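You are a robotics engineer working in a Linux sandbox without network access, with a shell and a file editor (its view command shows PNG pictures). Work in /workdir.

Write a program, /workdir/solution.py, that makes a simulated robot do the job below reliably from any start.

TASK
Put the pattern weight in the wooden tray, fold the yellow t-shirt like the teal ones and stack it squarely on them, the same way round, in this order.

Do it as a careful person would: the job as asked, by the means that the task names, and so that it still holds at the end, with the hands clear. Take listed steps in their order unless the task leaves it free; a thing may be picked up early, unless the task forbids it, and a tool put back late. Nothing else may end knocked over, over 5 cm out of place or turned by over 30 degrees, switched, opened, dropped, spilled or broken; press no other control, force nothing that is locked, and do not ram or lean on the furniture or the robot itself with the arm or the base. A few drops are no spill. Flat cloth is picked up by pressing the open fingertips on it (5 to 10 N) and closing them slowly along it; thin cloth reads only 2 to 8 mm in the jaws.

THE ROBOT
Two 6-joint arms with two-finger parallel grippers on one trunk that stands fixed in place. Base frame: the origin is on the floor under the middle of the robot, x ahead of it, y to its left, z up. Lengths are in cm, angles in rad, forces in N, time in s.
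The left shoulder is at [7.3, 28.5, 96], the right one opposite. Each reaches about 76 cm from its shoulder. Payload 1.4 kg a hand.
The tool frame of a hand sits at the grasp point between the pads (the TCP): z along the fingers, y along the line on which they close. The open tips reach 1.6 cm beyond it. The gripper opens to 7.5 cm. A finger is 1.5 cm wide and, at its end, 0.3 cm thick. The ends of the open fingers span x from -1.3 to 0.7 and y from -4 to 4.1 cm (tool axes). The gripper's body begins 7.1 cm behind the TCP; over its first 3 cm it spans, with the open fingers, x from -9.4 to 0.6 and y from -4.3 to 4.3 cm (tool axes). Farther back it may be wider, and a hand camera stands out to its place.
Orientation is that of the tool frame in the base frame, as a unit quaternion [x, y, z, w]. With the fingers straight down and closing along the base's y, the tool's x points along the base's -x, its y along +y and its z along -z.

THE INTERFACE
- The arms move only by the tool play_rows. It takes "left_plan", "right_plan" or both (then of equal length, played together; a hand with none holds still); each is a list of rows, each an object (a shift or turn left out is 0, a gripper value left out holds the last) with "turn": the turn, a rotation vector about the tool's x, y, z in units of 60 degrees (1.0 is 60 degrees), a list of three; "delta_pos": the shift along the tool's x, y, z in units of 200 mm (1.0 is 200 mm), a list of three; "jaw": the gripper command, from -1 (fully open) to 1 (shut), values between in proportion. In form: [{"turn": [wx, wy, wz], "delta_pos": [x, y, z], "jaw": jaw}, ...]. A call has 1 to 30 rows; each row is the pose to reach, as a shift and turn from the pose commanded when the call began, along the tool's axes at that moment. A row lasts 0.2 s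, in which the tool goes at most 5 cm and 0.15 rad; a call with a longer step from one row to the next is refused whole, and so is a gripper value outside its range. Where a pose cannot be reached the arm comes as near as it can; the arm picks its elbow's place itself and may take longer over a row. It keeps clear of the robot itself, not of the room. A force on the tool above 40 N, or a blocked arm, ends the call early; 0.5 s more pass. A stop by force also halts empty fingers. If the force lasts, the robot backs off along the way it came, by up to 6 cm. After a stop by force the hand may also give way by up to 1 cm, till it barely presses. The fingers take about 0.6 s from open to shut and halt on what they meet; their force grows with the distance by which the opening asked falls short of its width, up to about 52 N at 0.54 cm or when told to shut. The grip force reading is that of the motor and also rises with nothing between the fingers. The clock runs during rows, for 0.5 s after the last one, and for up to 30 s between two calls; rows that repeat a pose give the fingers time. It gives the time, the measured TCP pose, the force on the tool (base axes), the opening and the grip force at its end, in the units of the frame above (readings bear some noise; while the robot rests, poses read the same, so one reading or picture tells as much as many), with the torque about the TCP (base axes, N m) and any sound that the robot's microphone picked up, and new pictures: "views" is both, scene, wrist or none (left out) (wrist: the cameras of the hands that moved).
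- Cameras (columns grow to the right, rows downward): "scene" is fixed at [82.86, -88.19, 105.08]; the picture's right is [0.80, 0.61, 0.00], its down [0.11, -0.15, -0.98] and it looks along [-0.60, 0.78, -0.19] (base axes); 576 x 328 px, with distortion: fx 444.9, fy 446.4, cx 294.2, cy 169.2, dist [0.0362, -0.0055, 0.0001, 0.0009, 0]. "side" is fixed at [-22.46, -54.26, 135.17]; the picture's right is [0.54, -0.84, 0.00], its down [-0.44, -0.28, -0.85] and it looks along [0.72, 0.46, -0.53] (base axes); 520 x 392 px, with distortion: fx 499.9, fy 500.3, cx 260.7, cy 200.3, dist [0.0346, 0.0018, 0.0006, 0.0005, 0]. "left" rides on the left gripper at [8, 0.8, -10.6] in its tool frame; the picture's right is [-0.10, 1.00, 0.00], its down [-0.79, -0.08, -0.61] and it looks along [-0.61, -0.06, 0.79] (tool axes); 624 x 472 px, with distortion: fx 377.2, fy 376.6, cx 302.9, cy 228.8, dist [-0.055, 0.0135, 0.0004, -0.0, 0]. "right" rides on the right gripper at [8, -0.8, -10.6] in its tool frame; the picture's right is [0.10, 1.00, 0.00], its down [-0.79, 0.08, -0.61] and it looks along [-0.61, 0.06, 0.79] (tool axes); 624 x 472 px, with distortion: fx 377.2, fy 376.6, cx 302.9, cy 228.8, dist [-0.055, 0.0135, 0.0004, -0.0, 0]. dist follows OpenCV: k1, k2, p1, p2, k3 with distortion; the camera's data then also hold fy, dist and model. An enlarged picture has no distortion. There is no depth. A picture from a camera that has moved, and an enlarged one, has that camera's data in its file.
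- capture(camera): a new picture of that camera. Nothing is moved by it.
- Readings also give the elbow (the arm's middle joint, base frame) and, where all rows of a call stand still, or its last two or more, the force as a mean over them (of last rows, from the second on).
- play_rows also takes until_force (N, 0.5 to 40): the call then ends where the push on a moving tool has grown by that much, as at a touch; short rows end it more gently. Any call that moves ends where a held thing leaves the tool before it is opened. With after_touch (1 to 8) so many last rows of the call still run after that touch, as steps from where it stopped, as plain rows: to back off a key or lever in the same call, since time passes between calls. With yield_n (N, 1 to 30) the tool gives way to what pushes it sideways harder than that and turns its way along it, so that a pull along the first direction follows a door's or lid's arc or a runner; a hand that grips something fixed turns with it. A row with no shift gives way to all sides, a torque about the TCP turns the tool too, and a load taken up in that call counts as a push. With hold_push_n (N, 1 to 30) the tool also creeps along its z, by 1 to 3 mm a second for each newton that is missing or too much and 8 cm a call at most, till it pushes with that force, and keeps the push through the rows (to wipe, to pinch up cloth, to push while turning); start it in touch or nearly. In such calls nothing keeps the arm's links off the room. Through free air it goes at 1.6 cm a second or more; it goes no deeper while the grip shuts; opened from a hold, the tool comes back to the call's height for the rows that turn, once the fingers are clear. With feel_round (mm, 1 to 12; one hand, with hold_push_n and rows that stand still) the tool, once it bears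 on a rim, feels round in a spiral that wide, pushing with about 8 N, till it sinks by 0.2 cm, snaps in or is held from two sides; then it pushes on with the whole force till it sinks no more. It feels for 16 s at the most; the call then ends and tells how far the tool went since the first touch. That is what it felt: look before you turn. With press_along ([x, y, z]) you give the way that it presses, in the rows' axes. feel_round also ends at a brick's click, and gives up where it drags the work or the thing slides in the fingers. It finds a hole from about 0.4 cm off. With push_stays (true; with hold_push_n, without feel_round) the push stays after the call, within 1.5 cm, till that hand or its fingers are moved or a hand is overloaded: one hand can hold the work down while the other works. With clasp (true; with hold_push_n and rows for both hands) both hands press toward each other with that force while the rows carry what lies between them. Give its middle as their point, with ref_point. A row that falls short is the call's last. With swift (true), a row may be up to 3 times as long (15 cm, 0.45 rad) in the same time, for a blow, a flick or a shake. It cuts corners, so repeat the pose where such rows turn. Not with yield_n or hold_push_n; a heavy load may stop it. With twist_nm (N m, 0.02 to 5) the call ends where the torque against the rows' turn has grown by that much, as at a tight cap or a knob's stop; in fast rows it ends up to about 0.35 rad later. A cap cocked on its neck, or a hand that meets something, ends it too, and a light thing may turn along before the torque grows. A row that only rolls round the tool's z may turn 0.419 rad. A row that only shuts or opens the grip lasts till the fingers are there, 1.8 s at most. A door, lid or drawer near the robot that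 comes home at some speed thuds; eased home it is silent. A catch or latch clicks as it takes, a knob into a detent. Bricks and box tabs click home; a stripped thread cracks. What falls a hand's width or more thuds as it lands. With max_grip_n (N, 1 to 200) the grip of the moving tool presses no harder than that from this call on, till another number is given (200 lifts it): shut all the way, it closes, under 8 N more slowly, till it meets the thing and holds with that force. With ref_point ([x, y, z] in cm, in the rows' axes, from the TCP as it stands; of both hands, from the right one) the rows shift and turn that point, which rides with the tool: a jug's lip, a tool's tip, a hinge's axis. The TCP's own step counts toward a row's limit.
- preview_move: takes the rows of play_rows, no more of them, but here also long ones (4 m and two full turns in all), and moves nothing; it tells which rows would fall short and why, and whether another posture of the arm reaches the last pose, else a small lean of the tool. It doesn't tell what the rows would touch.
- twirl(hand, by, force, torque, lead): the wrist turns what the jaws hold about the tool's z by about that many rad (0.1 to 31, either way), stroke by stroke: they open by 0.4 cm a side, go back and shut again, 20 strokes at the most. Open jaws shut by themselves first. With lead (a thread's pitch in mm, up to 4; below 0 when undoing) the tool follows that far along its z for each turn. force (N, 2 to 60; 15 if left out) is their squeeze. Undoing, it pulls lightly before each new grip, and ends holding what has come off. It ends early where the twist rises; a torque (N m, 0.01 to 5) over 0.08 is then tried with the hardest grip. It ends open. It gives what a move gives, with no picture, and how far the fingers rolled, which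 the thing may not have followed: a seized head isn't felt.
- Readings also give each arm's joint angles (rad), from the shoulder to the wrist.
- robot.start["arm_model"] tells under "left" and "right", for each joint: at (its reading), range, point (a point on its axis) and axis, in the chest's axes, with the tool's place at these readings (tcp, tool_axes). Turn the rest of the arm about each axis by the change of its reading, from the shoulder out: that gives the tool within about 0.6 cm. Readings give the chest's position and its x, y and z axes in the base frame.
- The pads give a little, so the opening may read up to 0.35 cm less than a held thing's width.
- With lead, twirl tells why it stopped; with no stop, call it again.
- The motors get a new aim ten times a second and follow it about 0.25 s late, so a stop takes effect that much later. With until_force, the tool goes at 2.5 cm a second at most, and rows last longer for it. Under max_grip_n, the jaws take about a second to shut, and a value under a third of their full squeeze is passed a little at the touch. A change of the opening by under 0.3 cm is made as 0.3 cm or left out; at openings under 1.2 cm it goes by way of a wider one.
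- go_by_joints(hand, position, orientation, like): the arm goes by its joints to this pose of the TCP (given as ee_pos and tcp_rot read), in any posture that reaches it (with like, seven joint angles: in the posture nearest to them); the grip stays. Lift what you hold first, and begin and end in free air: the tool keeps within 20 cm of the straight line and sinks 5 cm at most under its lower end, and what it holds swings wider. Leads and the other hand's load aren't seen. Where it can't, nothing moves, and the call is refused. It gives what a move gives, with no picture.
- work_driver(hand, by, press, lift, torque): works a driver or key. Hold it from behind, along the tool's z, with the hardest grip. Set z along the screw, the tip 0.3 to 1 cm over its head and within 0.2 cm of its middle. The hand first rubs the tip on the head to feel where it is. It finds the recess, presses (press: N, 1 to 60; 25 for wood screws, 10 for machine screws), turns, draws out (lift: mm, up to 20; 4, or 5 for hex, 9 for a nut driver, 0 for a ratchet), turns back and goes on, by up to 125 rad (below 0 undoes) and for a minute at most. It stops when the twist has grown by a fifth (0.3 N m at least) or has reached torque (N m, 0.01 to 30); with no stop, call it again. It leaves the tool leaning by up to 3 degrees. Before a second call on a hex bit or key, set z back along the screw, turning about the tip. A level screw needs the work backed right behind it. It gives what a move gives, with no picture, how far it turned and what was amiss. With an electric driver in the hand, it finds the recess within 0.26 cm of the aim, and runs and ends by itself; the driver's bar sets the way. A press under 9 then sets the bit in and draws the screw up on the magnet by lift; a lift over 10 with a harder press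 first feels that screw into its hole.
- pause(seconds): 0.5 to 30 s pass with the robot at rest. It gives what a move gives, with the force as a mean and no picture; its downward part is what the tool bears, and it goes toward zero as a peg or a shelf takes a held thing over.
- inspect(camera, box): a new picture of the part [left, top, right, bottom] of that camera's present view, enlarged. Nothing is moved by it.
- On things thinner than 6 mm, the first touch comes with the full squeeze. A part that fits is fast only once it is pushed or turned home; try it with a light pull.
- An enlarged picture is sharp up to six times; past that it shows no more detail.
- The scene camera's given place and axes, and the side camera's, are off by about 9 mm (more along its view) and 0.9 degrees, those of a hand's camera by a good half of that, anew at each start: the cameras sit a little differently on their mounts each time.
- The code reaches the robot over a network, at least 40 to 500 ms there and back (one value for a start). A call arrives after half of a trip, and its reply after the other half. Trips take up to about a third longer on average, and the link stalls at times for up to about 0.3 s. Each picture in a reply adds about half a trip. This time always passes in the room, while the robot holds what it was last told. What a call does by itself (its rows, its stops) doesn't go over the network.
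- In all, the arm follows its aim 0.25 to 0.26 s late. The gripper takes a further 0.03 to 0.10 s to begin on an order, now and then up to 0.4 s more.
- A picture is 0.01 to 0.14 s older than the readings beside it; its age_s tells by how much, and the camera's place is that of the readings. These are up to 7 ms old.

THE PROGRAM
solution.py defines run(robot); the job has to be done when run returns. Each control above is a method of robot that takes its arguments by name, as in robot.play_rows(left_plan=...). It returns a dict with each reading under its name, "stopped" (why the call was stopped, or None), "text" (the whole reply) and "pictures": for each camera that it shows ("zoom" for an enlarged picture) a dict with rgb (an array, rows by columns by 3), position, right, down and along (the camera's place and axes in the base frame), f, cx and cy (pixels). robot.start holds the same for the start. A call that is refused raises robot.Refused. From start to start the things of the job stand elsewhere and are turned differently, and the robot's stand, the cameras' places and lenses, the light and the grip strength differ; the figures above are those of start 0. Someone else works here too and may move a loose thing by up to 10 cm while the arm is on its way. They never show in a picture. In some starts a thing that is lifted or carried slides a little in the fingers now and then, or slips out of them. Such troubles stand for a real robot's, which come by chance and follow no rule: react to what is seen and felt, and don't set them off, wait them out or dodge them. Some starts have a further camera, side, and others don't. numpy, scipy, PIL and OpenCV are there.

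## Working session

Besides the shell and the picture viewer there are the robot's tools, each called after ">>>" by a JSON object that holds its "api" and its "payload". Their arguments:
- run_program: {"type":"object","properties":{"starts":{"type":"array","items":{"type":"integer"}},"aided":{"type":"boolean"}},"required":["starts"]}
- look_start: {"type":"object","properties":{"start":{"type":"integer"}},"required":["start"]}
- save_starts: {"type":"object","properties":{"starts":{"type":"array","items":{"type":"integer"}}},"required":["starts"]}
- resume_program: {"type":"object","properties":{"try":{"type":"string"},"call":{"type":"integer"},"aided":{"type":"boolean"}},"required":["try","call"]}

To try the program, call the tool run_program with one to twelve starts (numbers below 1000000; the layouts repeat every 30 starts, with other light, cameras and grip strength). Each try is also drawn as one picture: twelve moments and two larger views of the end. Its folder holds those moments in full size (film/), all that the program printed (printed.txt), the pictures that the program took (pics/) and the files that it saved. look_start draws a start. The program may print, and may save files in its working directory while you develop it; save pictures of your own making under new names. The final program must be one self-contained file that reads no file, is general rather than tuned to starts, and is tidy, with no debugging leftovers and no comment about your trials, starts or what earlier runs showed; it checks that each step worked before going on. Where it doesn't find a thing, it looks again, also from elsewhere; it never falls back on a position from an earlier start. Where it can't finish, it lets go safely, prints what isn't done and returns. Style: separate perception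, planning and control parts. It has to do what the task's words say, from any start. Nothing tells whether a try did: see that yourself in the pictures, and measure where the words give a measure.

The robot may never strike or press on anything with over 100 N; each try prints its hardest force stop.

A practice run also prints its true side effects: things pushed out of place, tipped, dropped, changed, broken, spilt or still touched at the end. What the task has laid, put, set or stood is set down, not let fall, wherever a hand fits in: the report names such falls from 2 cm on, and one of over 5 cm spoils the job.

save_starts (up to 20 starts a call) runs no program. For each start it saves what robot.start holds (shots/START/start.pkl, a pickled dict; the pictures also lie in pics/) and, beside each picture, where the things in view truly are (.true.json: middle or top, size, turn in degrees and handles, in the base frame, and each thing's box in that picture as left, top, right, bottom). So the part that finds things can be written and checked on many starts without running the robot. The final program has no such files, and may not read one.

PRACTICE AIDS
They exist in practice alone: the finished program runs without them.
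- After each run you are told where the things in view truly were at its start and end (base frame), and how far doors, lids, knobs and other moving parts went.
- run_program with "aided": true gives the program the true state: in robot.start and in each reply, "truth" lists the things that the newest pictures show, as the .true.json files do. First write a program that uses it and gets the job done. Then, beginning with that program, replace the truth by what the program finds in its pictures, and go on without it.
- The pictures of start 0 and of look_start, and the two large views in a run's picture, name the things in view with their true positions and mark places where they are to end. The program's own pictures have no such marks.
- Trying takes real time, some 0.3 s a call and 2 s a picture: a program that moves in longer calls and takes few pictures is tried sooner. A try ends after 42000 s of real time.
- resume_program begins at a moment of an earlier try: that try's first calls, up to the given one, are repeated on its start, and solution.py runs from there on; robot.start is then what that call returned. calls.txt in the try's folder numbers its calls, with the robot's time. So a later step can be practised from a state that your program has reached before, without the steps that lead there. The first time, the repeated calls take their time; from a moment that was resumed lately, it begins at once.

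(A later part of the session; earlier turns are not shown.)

```bash
cd /workdir/dev; ls; wc -l src/*; cat build.sh; cat dry.sh; ls ../runs | tail -5
```

```text
a1.py
a2.py
a3.py
ba0.py
ba1.py
ba2.py
ba3.py
base.py
build.sh
c.sh
c1.py
c2.py
c3.py
c4.py
chk.py
dg.py
dg.sh
dry.sh
e1.py
e2.py
e3.py
e4.py
ed.py
fake.py
fallback_037.py
harness.py
kin0.py
l1.py
l2.py
l3.py
lab.sh
lab0.py
lab1.py
lay.py
lays.py
ld.py
lib.py
mf.py
mg.py
mh.py
mkstate.py
mm.py
mont.py
ms.py
mt.py
ortho.py
p1.py
p2.py
p3.py
pk.py
rep.sh
show.py
src
src_v1
src_v2
src_v3
src_v4
src_v5
src_v6
src_v7
src_v8
src_v9
st
st.py
sv.py
sv0.py
sv1.py
t0.py
t1.py
t10.py
t11.py
t12.py
t13.py
t14.py
t15.py
t16.py
t17.py
t18.py
t19.py
t2.py
t20.py
t21.py
t22.py
t23.py
t24.py
t25.py
t26.py
t27.py
t28.py
t29.py
t3.py
t30.py
t31.py
t32.py
t33.py
t34.py
t35.py
t36.py
t37.py
t38.py
t39.py
t4.py
t40.py
t41.py
t42.py
t43.py
t44.py
t45.py
t46.py
t5.py
t6.py
t7.py
t8.py
t9.py
v1.py
x1.py
x2.py
x3.py
x4.py
x5.py
x6.py
x7.py
y1.py
y2.py
y3.py
y4.py
y5.py
y6.py
y7.py
y8.py
    21 src/a_head.py
   181 src/b_kin.py
   169 src/c_calib.py
   301 src/d_map.py
   208 src/e_shirt.py
   294 src/f_plan.py
   184 src/f_push.py
   118 src/f_shirt.py
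   202 src/g_ctrl.py
    92 src/g_hands.py
   258 src/h_job.py
   127 src/i_spread.py
    68 src/j_fold.py
   150 src/k_stack.py
    64 src/z_run.py
  2437 total
#!/bin/bash
cd /workdir/dev; if [ -z "$1" ]; then cat src/*.py > ../solution.py; else cat src/*.py harness.py "$@" > ../solution.py; fi; python3 -c "compile(open('/workdir/solution.py').read(),'s','exec')"
#!/bin/bash
cd /workdir/dev; for k in "$@"; do (timeout 280 python3 fake.py $k | tr '\n' ' '; echo; grep -E "BLOCK|Trace|Error" ../tmp/fake$k/log.txt | sort | uniq -c | cut -c1-150 | head -5) > ../tmp/dry$k.txt 2>&1 & done; wait; for k in "$@"; do cut -c1-400 ../tmp/dry$k.txt; done
045_start184
045_start185
045_start187
045_start188
045_start189
```

```bash
cd /workdir/dev; cat src/g_ctrl.py
```

```text
# ======================================================================================
# Control: moving the arms
# ======================================================================================

class Arms:
    """Plays paths of joint angles, making up for the joints' friction and the wrists' slowness."""
    FRICTION = np.radians([0.38, 1.2, 1.0, 0.9, 0.68, 0.6])
    LEAD = np.array([0.0, 0.0, 0.0, 0.8, 0.6, 0.7])
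    HARMLESS = (1.2, 0.1)

    def __init__(self, robot):
        self.robot, self.reply = robot, robot.start
        self.reach = Reach({hand: ArmModel(hand) for hand in HANDS})
        self.q = {hand: read_joints(self.reply, hand) for hand in HANDS}
        self.aim, self.sent, self.pose, self.adrift = {}, {}, {}, set()
        self.way = {hand: np.zeros(6) for hand in HANDS}
        self.drive = {hand: np.zeros(6) for hand in HANDS}
        self.touches = {hand: [0.0] for hand in HANDS}
        self.friction = {hand: self.FRICTION.copy() for hand in HANDS}
        for hand in HANDS:
            self.restart(hand)

    def take(self, reply):
        self.reply = reply
        for hand in HANDS:
            q = read_joints(reply, hand)
            self.way[hand] = np.clip(self.way[hand] + (q - self.q[hand]) / 0.01, -1, 1)
            self.q[hand] = q

    def restart(self, hand):
        """Go on from the measured pose, as the commanded one is known only roughly."""
        self.aim[hand], self.sent[hand], self.drive[hand] = self.q[hand], forward(hand, self.q[hand]), np.zeros(6)
        self.pose[hand] = self.reach.pose(hand, self.q[hand])
        self.adrift.add(hand)

    def anchor(self, hand):
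        """In free air, make the robot's commanded pose the one that is assumed here."""
        place, axes = self.sent[hand]
        try:
            self.take(self.robot.go_by_joints(hand=hand, position=place.tolist(), like=as_read(hand, self.aim[hand]),
                                              orientation=Rotation.from_matrix(axes).as_quat().tolist()))
        except self.robot.Refused:
            return
        if self.reply['stopped']:
            self.restart(hand)
        else:
            self.adrift.discard(hand)

    def unlock(self, hand):
        """Bring back an elbow that has swung through its straight position."""
        self.aim[hand] = self.q[hand] + (JOINT_LOW[2] + 0.3 - self.q[hand][2]) * np.array([0, -0.6, 1, -0.4, 0, 0])
        self.sent[hand] = forward(hand, self.aim[hand])
        self.anchor(hand)

    def tip(self, hand):
        place, axes = self.reach.models[hand].tool(self.q[hand], self.way[hand])
        return place + TIP_Z * axes[:, 2]

    def lag(self, hand):
        """From where the fingertips have got to, to where they were sent."""
        return self.pose[hand].tip - self.tip(hand)

    def bearing_force(self, hand):
        return self.reply[hand + '_ft_force'][2]

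    def note_touch(self, hands):
        """Remember how high the fingers' lowest corners read while they are pressed on the table."""
        for hand in hands:
            self.touches[hand].append(self.tip(hand)[2] - TABLE_Z - 0.7 * abs(math.sin(self.pose[hand].tilt)))

    def felt_table(self, hand):
        return float(np.clip(np.median(self.touches[hand]), -0.3, 0.2))

    def opening(self, hand):
        return self.reply[hand + '_gripper_width']

    def commands(self, hand, path, gaps):
        """The joint angles to ask for so that the arm follows this path; they lead it only where there is room."""
        before, asked = self.aim[hand], []
        drive = self.drive[hand]
        for q, after, gap in zip(path, path[1:] + path[-1:], gaps):
            drive = np.clip(drive + (q - before) / 0.005, -1, 1)
            most = np.clip(min(gap - 2.5, body_gap(arm_balls(hand, q))) / 25, 0, 0.2)
            wanted = q + drive * self.friction[hand] + self.LEAD * np.clip(after - q, -most, most)
            asked.append(np.clip(wanted, JOINT_LOW - (0, 0, 0.1, 0, 0, 0) + 0.01, JOINT_HIGH - 0.01))
            before = q
        self.aim[hand], self.drive[hand] = path[-1], drive
        return asked

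    def play(self, paths, openings=None, settle=0, jaws=HANDS, **options):
        """Follow a list of joint angles per hand, one for each row; openings gives the gap of these hands' jaws per row."""
        paths = {hand: list(path) + [path[-1]] * settle for hand, path in paths.items()}
        gaps = gaps_along(self.aim, paths)
        if min(gaps) < min(0.0, arm_gap(self.aim) - 0.5):
            raise Blocked('the arms would meet')
        asked = {hand: [forward(hand, q) for q in self.commands(hand, path, gaps)] for hand, path in paths.items()}
        rows, before = [], {hand: self.sent[hand] for hand in paths}
        for i in range(len(next(iter(paths.values())))):
            steps = {hand: (asked[hand][i][0] - before[hand][0], turn_between(before[hand][1], asked[hand][i][1])) for hand in paths}
            parts = max(max(math.ceil(length(shift) / 14.5), math.ceil(length(turn) / 0.43), 1) for shift, turn in steps.values())
            for share in np.arange(1, parts + 1) / parts:
                poses = {hand: (before[hand][0] + share * shift, before[hand][1] @ rot_vec(share * turn))
                         for hand, (shift, turn) in steps.items()}
                rows.append((poses, dict.fromkeys(jaws, openings[i] if openings and i < len(openings) else None)))
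            before = rows[-1][0]
        for first in range(0, len(rows), 30):
            last = first + 30 >= len(rows)
            self.send(rows[first:first + 30], {key: value for key, value in options.items() if last or key != 'views'})

    def send(self, rows, options):
        plans = {}
        for hand in rows[0][0]:
            place, axes = self.sent[hand]
            plan = plans[hand + '_plan'] = []
            for poses, openings in rows:
                plan.append({'delta_pos': ((poses[hand][0] - place) @ axes / 20).tolist(),
                             'turn': (turn_between(axes, poses[hand][1]) / (math.pi / 3)).tolist()})
                if openings.get(hand) is not None:
                    plan[-1]['jaw'] = 1 - 2 * float(openings[hand]) / JAW_OPEN
        self.take(self.robot.play_rows(**plans, swift=True, **options))
        self.sent.update(rows[-1][0])
        stopped = self.reply['stopped']
        shortfalls = np.array(re.findall(r'short by ([\d.]+) cm and ([\d.]+) rad', self.reply['text']), float).reshape(-1, 2)
        for hand in [hand for hand in rows[0][0] if self.q[hand][2] < STRAIGHT_ELBOW]:
            self.unlock(hand)
        if stopped or (shortfalls > self.HARMLESS).any():
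            for hand in rows[0][0]:
                self.restart(hand)
            raise Blocked(stopped or 'a pose is out of reach')
        if len(shortfalls):
            self.adrift.update(rows[0][0])

    def learn_friction(self):
        """After a long move that has settled: shift the friction estimates by part of what is left over."""
        for hand in HANDS:
            left_over = (self.aim[hand] - self.q[hand]) * np.trunc(self.drive[hand])
            self.friction[hand] = np.clip(self.friction[hand] + 0.25 * np.clip(left_over, -0.008, 0.008),
                                          0.4 * self.FRICTION, 1.8 * self.FRICTION)

    def travel(self, goals, opening=None, clearance=10.0, **options):
        """Go through free air to these joint angles, one arm after the other where they would meet."""
        orders = [[goals]] + [[{hand: goals[hand]} for hand in order] for order in itertools.permutations(goals)]
        plans = []
        for order in orders:
            now, legs, gap = dict(self.aim), [], 1.5
            for leg in order:
                legs.append(joint_path(now, leg, clearance))
                gap = min(gap, *gaps_along(now, legs[-1]))
                now.update(leg)
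            plans.append((gap, legs))
        for paths in max(plans, key=lambda plan: plan[0])[1]:
            self.play(paths, [opening], **options)

    def go(self, poses, opening=None, **options):
        """Travel to these poses."""
        poses = self.reach.track([poses], Reach.LOOSE, poses)[0]
        self.travel({hand: self.reach.joints(hand, pose) for hand, pose in poses.items()}, opening, **options)
        self.pose.update(poses)

    def poses(self, hands):
        return {hand: self.pose[hand] for hand in hands}

    def follow(self, rows, openings=None, stiffness=Reach.LOOSE, **options):
        """Pass through poses per hand, one for each row, as nearly in their orientation as the arms can."""
        track = self.reach.track(rows, stiffness, self.poses(rows[0]))
        self.play({hand: [self.reach.joints(hand, poses[hand]) for poses in track] for hand in rows[0]}, openings, **options)
        self.pose.update(track[-1])

    def glide(self, stations, speed=20.0, opening=None, **options):
        """Pass smoothly through these stations."""
        self.follow(rows_through([self.poses(stations[0]), *stations], speed), [opening], **options)

    def shift(self, hands, shift, speed=20.0, **options):
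        self.glide([shifted(self.poses(hands), shift)], speed, **options)

    def jaws(self, hands, opening, **options):
        self.play({hand: [self.aim[hand]] for hand in hands}, [opening], **options)

    def rest(self, hands=HANDS, opening=JAW_OPEN):
        goals = {hand: REST[hand] for hand in hands}
        goals = {hand: q for hand, q in goals.items() if length(q - self.aim[hand]) > 0.02}
        if goals:
            self.travel(goals, opening)
        for hand in self.adrift.intersection(hands):
            self.anchor(hand)

    def let_go(self, hands=HANDS):
        """Open these hands and raise those that are down at the table, by whichever way is free."""
        self.jaws(hands, JAW_OPEN, settle=1)
        for aside in (0.0, 3.0, 6.0):
            for hand in [hand for hand in hands if self.tip(hand)[2] < TABLE_Z + 10]:
                pose = self.pose[hand] = self.reach.pose(hand, self.aim[hand])
                freed = Pose(pose.tip + aside * np.array([0.5, 0.5 * SIDE[hand], 0.7]), pose.yaw, pose.tilt - aside / 30, pose.lean)
                with contextlib.suppress(Blocked):
                    self.glide([{hand: freed}, {hand: freed.moved(12 * UP)}], 20 - 2 * aside)
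        if self.adrift.intersection(hands):
            self.rest(hands)

    def view(self, hand):
        return View(hand, self.reply['pictures'][hand], self.q[hand], self.way[hand], self.q[other_hand(hand)])
```

```bash
cd /workdir/dev; cat src/g_hands.py
```

```text
class ClothHands:
    """Pinches, stretches and releases cloth."""
    DEPTH, FORCES = 1.0, (4.5, 10.0)
    LEAST_HELD, WELL_HELD, MOST_HELD = 0.06, 0.16, 2.5

    def __init__(self, arms):
        self.arms = arms

    def holding(self):
        return [hand for hand in HANDS if self.LEAST_HELD < self.arms.opening(hand) < self.MOST_HELD]

    def pinch(self, poses, opening, toward, rise=7.0, drawn=0.0):
        """Take the cloth at these poses, and give those in which it is held.

        A hand that misses tries again, wider open and a little toward a place; drawn moves the hands that way as they shut.
        """
        arms, poses, empty = self.arms, dict(poses), list(poses)
        arms.rest([hand for hand in HANDS if hand not in poses])
        arms.go(shifted(poses, rise * UP), opening, settle=1)
        inward = {hand: np.append(unit(toward[hand] - pose.tip[:2]), 0) for hand, pose in poses.items()}
        shares = [0.2, 0.4, 0.6, 0.8, 1, 1, 1] if drawn else [0.5, 1, 1, 1]

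        def at(height, pressing=0.0, shut=0.0):
            return {hand: pose.moved(shut * drawn * inward[hand] + (height - pressing * depths[hand]) * UP if hand in empty
                                     else drawn * inward[hand]) for hand, pose in poses.items()}

        for tried in range(5):
            depths = {hand: (self.DEPTH + 0.1 * tried) * min(reach_distance(hand, poses[hand].tip) / 34, 1) for hand in empty}
            descent = [at(height) for height in (0.75 * rise, 0.3 * rise + 1.6, 2.6, 1.6, 0.9, 0.4)]
            arms.follow(descent + [at(0.0, share) for share in (0.1, 0.55, 1, 1)], stiffness=Reach.LEVEL)
            arms.note_touch(empty)
            depths = {hand: depth + self.lacking_depth(hand) for hand, depth in depths.items()}
            arms.follow([at(0.0, 1.2 - 0.2 * (i % 2), share) for i, share in enumerate(shares)],
                        [opening * (1 - share) for share in shares[:shares.index(1) + 1]], Reach.LEVEL, jaws=empty)
            empty = [hand for hand in empty if hand not in self.holding() or (tried < 2 and arms.opening(hand) < self.WELL_HELD)]
            if not empty:
                return at(0.0)
            opening += 0.5
            arms.follow([at(height, 0.0, 1.0) for height in (0.0, 0.0, 0.0, 1.5, 0.5 * rise, rise)], [opening], Reach.LEVEL, jaws=empty)
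            poses.update({hand: poses[hand].moved(0.5 * inward[hand]) for hand in empty})
        raise Blocked('a hand has not caught the cloth')

    def lacking_depth(self, hand):
        """How much deeper a hand that bears on the cloth is to be sent, so that it presses neither too lightly nor too hard."""
        force, give = max(self.arms.bearing_force(hand), 1.0), max(-self.arms.lag(hand)[2], 0.5)
        return min(give * (np.clip(force, *self.FORCES) / force - 1), 0.5)

    def carry(self, stations, speed, **options):
        self.arms.glide(stations, speed, **options)
        if set(stations[0]) - set(self.holding()):
            raise Blocked('the cloth has left a hand')

    def release(self, hands, opening, rise=10.0):
        self.arms.jaws(hands, opening)
        self.arms.shift(hands, rise * UP, 30)

    def stretch(self, span, frame, along, height):
        """Draw the hands apart until the cloth between them is taut, and keep that width."""
        for _ in range(8):
            measured = length(self.arms.tip('left') - self.arms.tip('right'))
            if span.width - measured > 1.2:
                break
            span.width += 3.5
            self.carry([span.at(frame, along, height)], 20)
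        span.width = measured + 0.3

    def gather(self, place, base, middle, spot):
        """Lift the cloth with one hand, at a place that lies so high, and lower it onto a spot."""
        hand = nearest_hand(place)
        poses = shifted(single_pinch(self.arms.reach, place, outward(hand, place) + math.pi / 2), base * UP)
        poses = self.pinch(poses, 4.0, dict.fromkeys(poses, middle), 10.0)
        self.carry([shifted(poses, 12 * UP)], 20)
        self.lower(*poses, spot, 30.0)
        self.release(list(poses), 4.0)

    def lower(self, hand, spot, height):
        self.arms.go({hand: Pose(at_height(spot, height), outward(hand, spot), 0.3)})
        self.arms.glide([{hand: Pose(at_height(spot, 5), outward(hand, spot))}])

    def put_down(self, spot):
        """After a mishap: lower what is still held, onto this spot if it hangs, and let go."""
        arms = self.arms
        hanging = [hand for hand in self.holding() if arms.tip(hand)[2] > TABLE_Z + 8]
        if hanging:
            hand = min(hanging, key=lambda hand: reach_distance(hand, spot))
            with contextlib.suppress(Blocked):
                arms.let_go([other_hand(hand)])
                arms.rest([other_hand(hand)])
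                self.lower(hand, spot, min(arms.tip(hand)[2] - TABLE_Z, 30.0))
        arms.let_go()
```

```bash
cd /workdir/dev; cat src/a_head.py src/h_job.py
```

```text
"""Put the pattern weight in its tray, fold the yellow t-shirt and stack it on the teal ones.

Parts: geometry, perception (calibration, table map, things, shirt), planning, control and the job.
Lengths are in cm, angles in rad, and places in the robot's base frame.
"""
import contextlib
import functools
import itertools
import math
import re
from dataclasses import dataclass

import cv2
import numpy as np
from scipy import interpolate, ndimage, optimize, sparse
from scipy.spatial.transform import Rotation

HANDS = ('left', 'right')
SIDE = {'left': 1.0, 'right': -1.0}
TABLE_Z = 74.0
UP = np.array([0.0, 0.0, 1.0])


# ======================================================================================
# The job
# ======================================================================================

class Bench:
    """The robot at its table: looks around, and knows where the things last stood."""

    def __init__(self, robot):
        self.arms = Arms(robot)
        self.eyes = self.reach = self.viewpoints = None
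        self.table = self.tray = self.pile = self.weight = self.cloth = None

    def survey(self):
        """Look over the whole table, calibrate the arms on these pictures and find the things."""
        arms, views = self.arms, []
        arms.rest()
        for swing in (0, -14, 8):
            for postures in SURVEY:
                arms.travel({hand: mirrored(hand, np.add(posture, (swing, 0, 0, 0, 0, 0))) for hand, posture in zip(HANDS, postures)},
                            JAW_OPEN, settle=4, views='wrist')
                arms.learn_friction()
                views += [arms.view(hand) for hand in HANDS]
            arms.rest()
            missing = self.settle_in(views)
            if not missing:
                return
        raise Unfinished(f'{missing} is not to be seen')

    def settle_in(self, views):
        """Find the things in these views; gives the name of one that they do not show."""
        self.eyes = Eyes(views)
        self.reach = self.arms.reach = Reach(self.eyes.models)
        chart = TableMap([self.eyes.prepare(view) for view in views], Frame(np.array([50.0, -8.0]), 0.0), (96, 156), 3, 1.0)
        self.weight = find_weight(chart)
        cloth, teal = find_cloth(chart, self.weight), find_teal(chart)
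        if cloth is None or teal is None:
            return 'the yellow t-shirt' if cloth is None else 'the teal pile'
        self.cloth, self.pile = Patch(chart, cloth), fit_box(chart.outline(teal))
        self.table = find_table(chart, self.cloth.middle)
        self.tray = find_tray(chart, self.table)
        if self.tray is None:
            return 'the wooden tray'
        self.viewpoints = Viewpoints(self.eyes, self.has_room)
        return None

    def has_room(self, points):
        """Whether these points of a hand stay over the part of the table that is in use, and off the trunk."""
        local = self.table.local(points[:, :2])
        ends = self.table.local([self.tray.frame.origin, self.pile.frame.origin])[:, 1]
        return bool(local[:, 0].max() < 55 and ends.min() - 30 < local[:, 1].min() and local[:, 1].max() < ends.max() + 20
                    and points[:, 0].min() > 14)

    def keep_clear(self, of_pile):
        """Have the grippers' bodies and cameras kept off the tray with its weight, and perhaps off the pile."""
        weight = Box(Frame(self.weight, 0.0), np.full(2, 2 * WEIGHT_RADIUS))
        self.reach.obstacles = [(self.tray, TRAY_RIM), (weight, TRAY_FLOOR + WEIGHT_HEIGHT)] + [(self.pile, PILE_HEIGHT)] * of_pile

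    def grip_place(self, wanted, depth, room):
        """The nearest place so deep within the cloth that is on the table, with so much room from the tray and the pile."""
        places = self.cloth.chart.places
        free = (self.table.local(places)[..., 0] > 1.2) & (np.minimum(self.tray.distance(places), self.pile.distance(places)) > room)
        return self.cloth.inner_point(wanted, depth, free)

    def photograph(self, centre, radius, count, hands=HANDS):
        """Views of a disc on the table, taken with one hand at a time."""
        chosen, views = self.viewpoints.choose(centre, radius, count, hands), []
        if any(arm_gap({**self.arms.aim, hand: REST[hand]}) < 5 for hand in HANDS):
            with contextlib.suppress(Blocked):
                self.arms.rest()
        for hand in sorted(hands, key=lambda hand: -length(self.arms.aim[hand] - REST[hand])):
            postures = [q for who, q in chosen if who == hand]
            while postures:
                postures.sort(key=lambda q: length(q - self.arms.aim[hand]))
                try:
                    self.arms.rest([other_hand(hand)])
                    self.arms.travel({hand: postures[0]}, JAW_OPEN, settle=4, views='wrist')
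                    views.append(self.eyes.prepare(self.arms.view(hand)))
                except Blocked:
                    self.arms.let_go()
                del postures[0]
        if not views:
            raise Unfinished('the arms cannot move to look')
        return views

    def chart(self, centre, radius, count, height, scale=5, hands=HANDS):
        views = self.photograph(centre, radius, count, hands)
        return TableMap(views, Frame(np.array(centre, float), self.table.angle), (2 * radius + 12,) * 2, scale, height)

    def see(self, name, find, centre, radius, count, height, hands=HANDS):
        """A thing's patch, sought ever more widely until the whole of it is seen."""
        for _ in range(4):
            chart = self.chart(centre, radius, count, height, 6 if radius < 35 else 3, hands)
            mask = find(chart)
            if mask is not None:
                inside = np.pad(chart.seen[1:-1, 1:-1], 1) | (self.table.local(chart.places)[..., 0] < 0)
                if (grown(mask, 2) & ~inside).sum() < 4 * chart.scale:
                    return Patch(chart, mask)
                centre = chart.places[mask].mean(0)
            radius, count, hands = radius + (6 if mask is not None else 18), count + 2, HANDS
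        raise Unfinished(f'{name} is lost from sight')

    def see_cloth(self, centre, radius, count, height=0.8):
        self.cloth = self.see('the yellow t-shirt', functools.partial(find_cloth, weight=self.weight), centre, radius, count, height)
        return self.cloth


@dataclass
class Leg:
    """One hand's way with the weight: how awkward it is, the tool's tilt, and the places with the heights to be cleared there."""
    cost: float
    hand: str
    tilt: float
    places: np.ndarray
    heights: np.ndarray


class WeightStep:
    """Puts the pattern weight in the tray, by way of a spot in the middle if no arm reaches both."""
    MOST_TILT, CARRY_HEIGHT, USUAL_SAG = 0.73, 1.5, 1.0

    def __init__(self, bench):
        self.bench, self.arms, self.reach = bench, bench.arms, bench.reach
        self.beyond, self.height, self.tried = 0.1, 0.1, []

    def run(self):
        bench, self.reach.obstacles = self.bench, []
        if bench.weight is None:
            bench.weight = bench.cloth.middle
            self.look_again()
        for _ in range(12):
            try:
                self.move_on()
            except Blocked:
                self.arms.let_go()
            if self.is_done():
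                return
        raise Unfinished('the pattern weight would not go into the tray')

    def is_done(self):
        self.look_again()
        return self.bench.tray.distance(self.bench.weight) < -WEIGHT_RADIUS

    def look_again(self):
        bench = self.bench
        for radius, count in ((16, 3), (30, 6), (45, 10)):
            chart = bench.chart(bench.weight, radius, count, 1.0, 4)
            weight = find_weight(chart, bench.weight)
            if weight is not None:
                bench.weight = weight
                if length(weight - bench.tray.frame.origin) > 8:
                    chart = bench.chart(bench.tray.frame.origin, 20, 3, 1.0, 4)
                bench.tray = find_tray(chart, bench.table) or bench.tray
                return
        raise Unfinished('the pattern weight is lost from sight')

    def strain(self, hand, tilt, height, place):
        return self.reach.strains({hand: Pose(at_height(place, height), outward(hand, place), tilt)}).max()

    def tilts(self, hand, place):
        """The tilts with which this hand can work at this place while the other one rests."""
        return {tilt for tilt in np.arange(-0.4, self.MOST_TILT, 0.02) if not any(self.strain(hand, tilt, height, place) for height in (0, 5))}

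    def leg(self, terrain, start, goals):
        """The easiest way from the start to one of these goals, or None; a hand that has failed there is less welcome."""
        legs = []
        for hand in HANDS:
            taking = self.tilts(hand, start)
            ways = [(abs(tilt) + 0.03 * length(goal - goals[0]), tilt, goal) for goal in goals for tilt in taking & self.tilts(hand, goal)]
            if ways:
                cost, tilt, goal = min(ways, key=lambda way: way[0])
                places, heights = terrain.route(start, goal, functools.partial(self.strain, hand, tilt, 2.0))
                failures = sum(who == hand and length(place - start) < 3 for who, place in self.tried)
                legs.append(Leg(cost + 0.15 * max(heights.max() - TRAY_RIM, 0) + 0.4 * (1 + failures), hand, tilt, places, heights))
        return min(legs, key=lambda leg: leg.cost, default=None)

    def move_on(self):
        """Carry the weight to the tray, or to where it can be taken anew for that."""
        bench = self.bench
        terrain = Terrain(bench.table, [(bench.cloth.distance, 7.0), (bench.pile.distance, 4.2), (bench.tray.distance, TRAY_RIM)])
        spots = bench.tray.frame.world([(x * (bench.tray.size[0] / 2 - 5.5), 0) for x in (0, -1, 1)])
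        plans = [[self.leg(terrain, bench.weight, spots)]]
        plans += [[self.leg(terrain, bench.weight, [place]), self.leg(terrain, place, spots)] for place in terrain.handovers(bench.weight, spots[0])]
        plan = min(filter(all, plans), key=lambda legs: sum(leg.cost for leg in legs), default=None)
        if plan is None:
            raise Unfinished('the pattern weight or its tray is out of reach')
        leg = plan[0]
        self.tried.append((leg.hand, bench.weight))
        if self.pick_up(leg.hand, leg.tilt):
            self.carry(leg.hand, leg.places, leg.heights, len(plan) == 1)

    def sight(self, hand):
        """The hand's present picture as a map of what lies around its fingers."""
        view = self.bench.eyes.prepare(self.arms.view(hand))
        return TableMap([view], Frame(self.arms.tip(hand)[:2], 0.0), (30, 30), 8, 0.7)

    def pick_up(self, hand, tilt):
        """Grip the weight by its foot; after a miss, the next grip is lower and reaches a little more or less far."""
        bench, arms = self.bench, self.arms

        def above(height):
            away = outward(hand, bench.weight)
            return {hand: Pose(at_height(bench.weight + (self.beyond + 0.5 * tilt) * heading(away), height), away, tilt)}

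        arms.rest([other_hand(hand)])
        arms.go(above(12), JAW_OPEN)
        for height in (8.0, 4.5):
            for _ in range(3):
                arms.glide([above(height)], settle=3, views='wrist')
                seen = find_weight(self.sight(hand), bench.weight)
                if seen is None:
                    return False
                moved, bench.weight = length(seen - bench.weight), seen
                if moved < 1.2:
                    break
        arms.glide([above(self.height)], 6.0, settle=2)
        arms.jaws([hand], 0.0, settle=1)
        if self.holds(hand):
            return True
        self.beyond, self.height = (self.beyond + 1.4) % 2.1 - 0.7, max(self.height - 0.5, -0.9)
        arms.let_go([hand])
        return False

    def holds(self, hand):
        return abs(self.arms.opening(hand) - 2 * WEIGHT_RADIUS + 0.2) < 0.7

    def carry(self, hand, places, heights, into_tray):
        bench, arms = self.bench, self.arms
        held, grip = arms.pose[hand], arms.tip(hand)[2] - TABLE_Z

        def over(place, height):
            return {hand: Pose(at_height(place, grip + height), outward(hand, place), held.tilt)}

        track = [over(place, height + self.CARRY_HEIGHT) for place, height in zip(places, ndimage.maximum_filter1d(heights, 5))]
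        sag = self.USUAL_SAG
        arms.glide([shifted(track[0], sag * UP)], 6.0)
        for first in range(0, len(track), 3):
            bench.weight = arms.tip(hand)[:2]
            if not self.holds(hand):
                return arms.let_go([hand])
            sag = np.clip(arms.lag(hand)[2], 0.6, 2.4)
            arms.follow([shifted(poses, sag * UP) for poses in track[first:first + 3]])
        floor = TRAY_FLOOR if into_tray else 0.0
        if into_tray and not self.is_over_tray(hand):
            back = np.flatnonzero(heights == heights.min())[-1]
            arms.follow([shifted(poses, sag * UP) for poses in track[back:][::-1]])
            places, floor = places[:back + 1], 0.0
        bench.weight = places[-1]
        arms.glide([over(places[-1], floor - 0.25)], 4.0, settle=1)
        return arms.let_go([hand])

    def is_over_tray(self, hand):
        """Whether there is wood all around the held weight, as far as the hand's camera sees."""
        self.arms.play({hand: [self.arms.aim[hand]]}, settle=1, views='wrist')
        chart = self.sight(hand)
        near = chart.seen & (np.linalg.norm(chart.places - self.arms.tip(hand)[:2], axis=-1) < 4.0)
        return is_bare(chart.tones)[near].sum() < 0.1 * near.sum() + 1
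```

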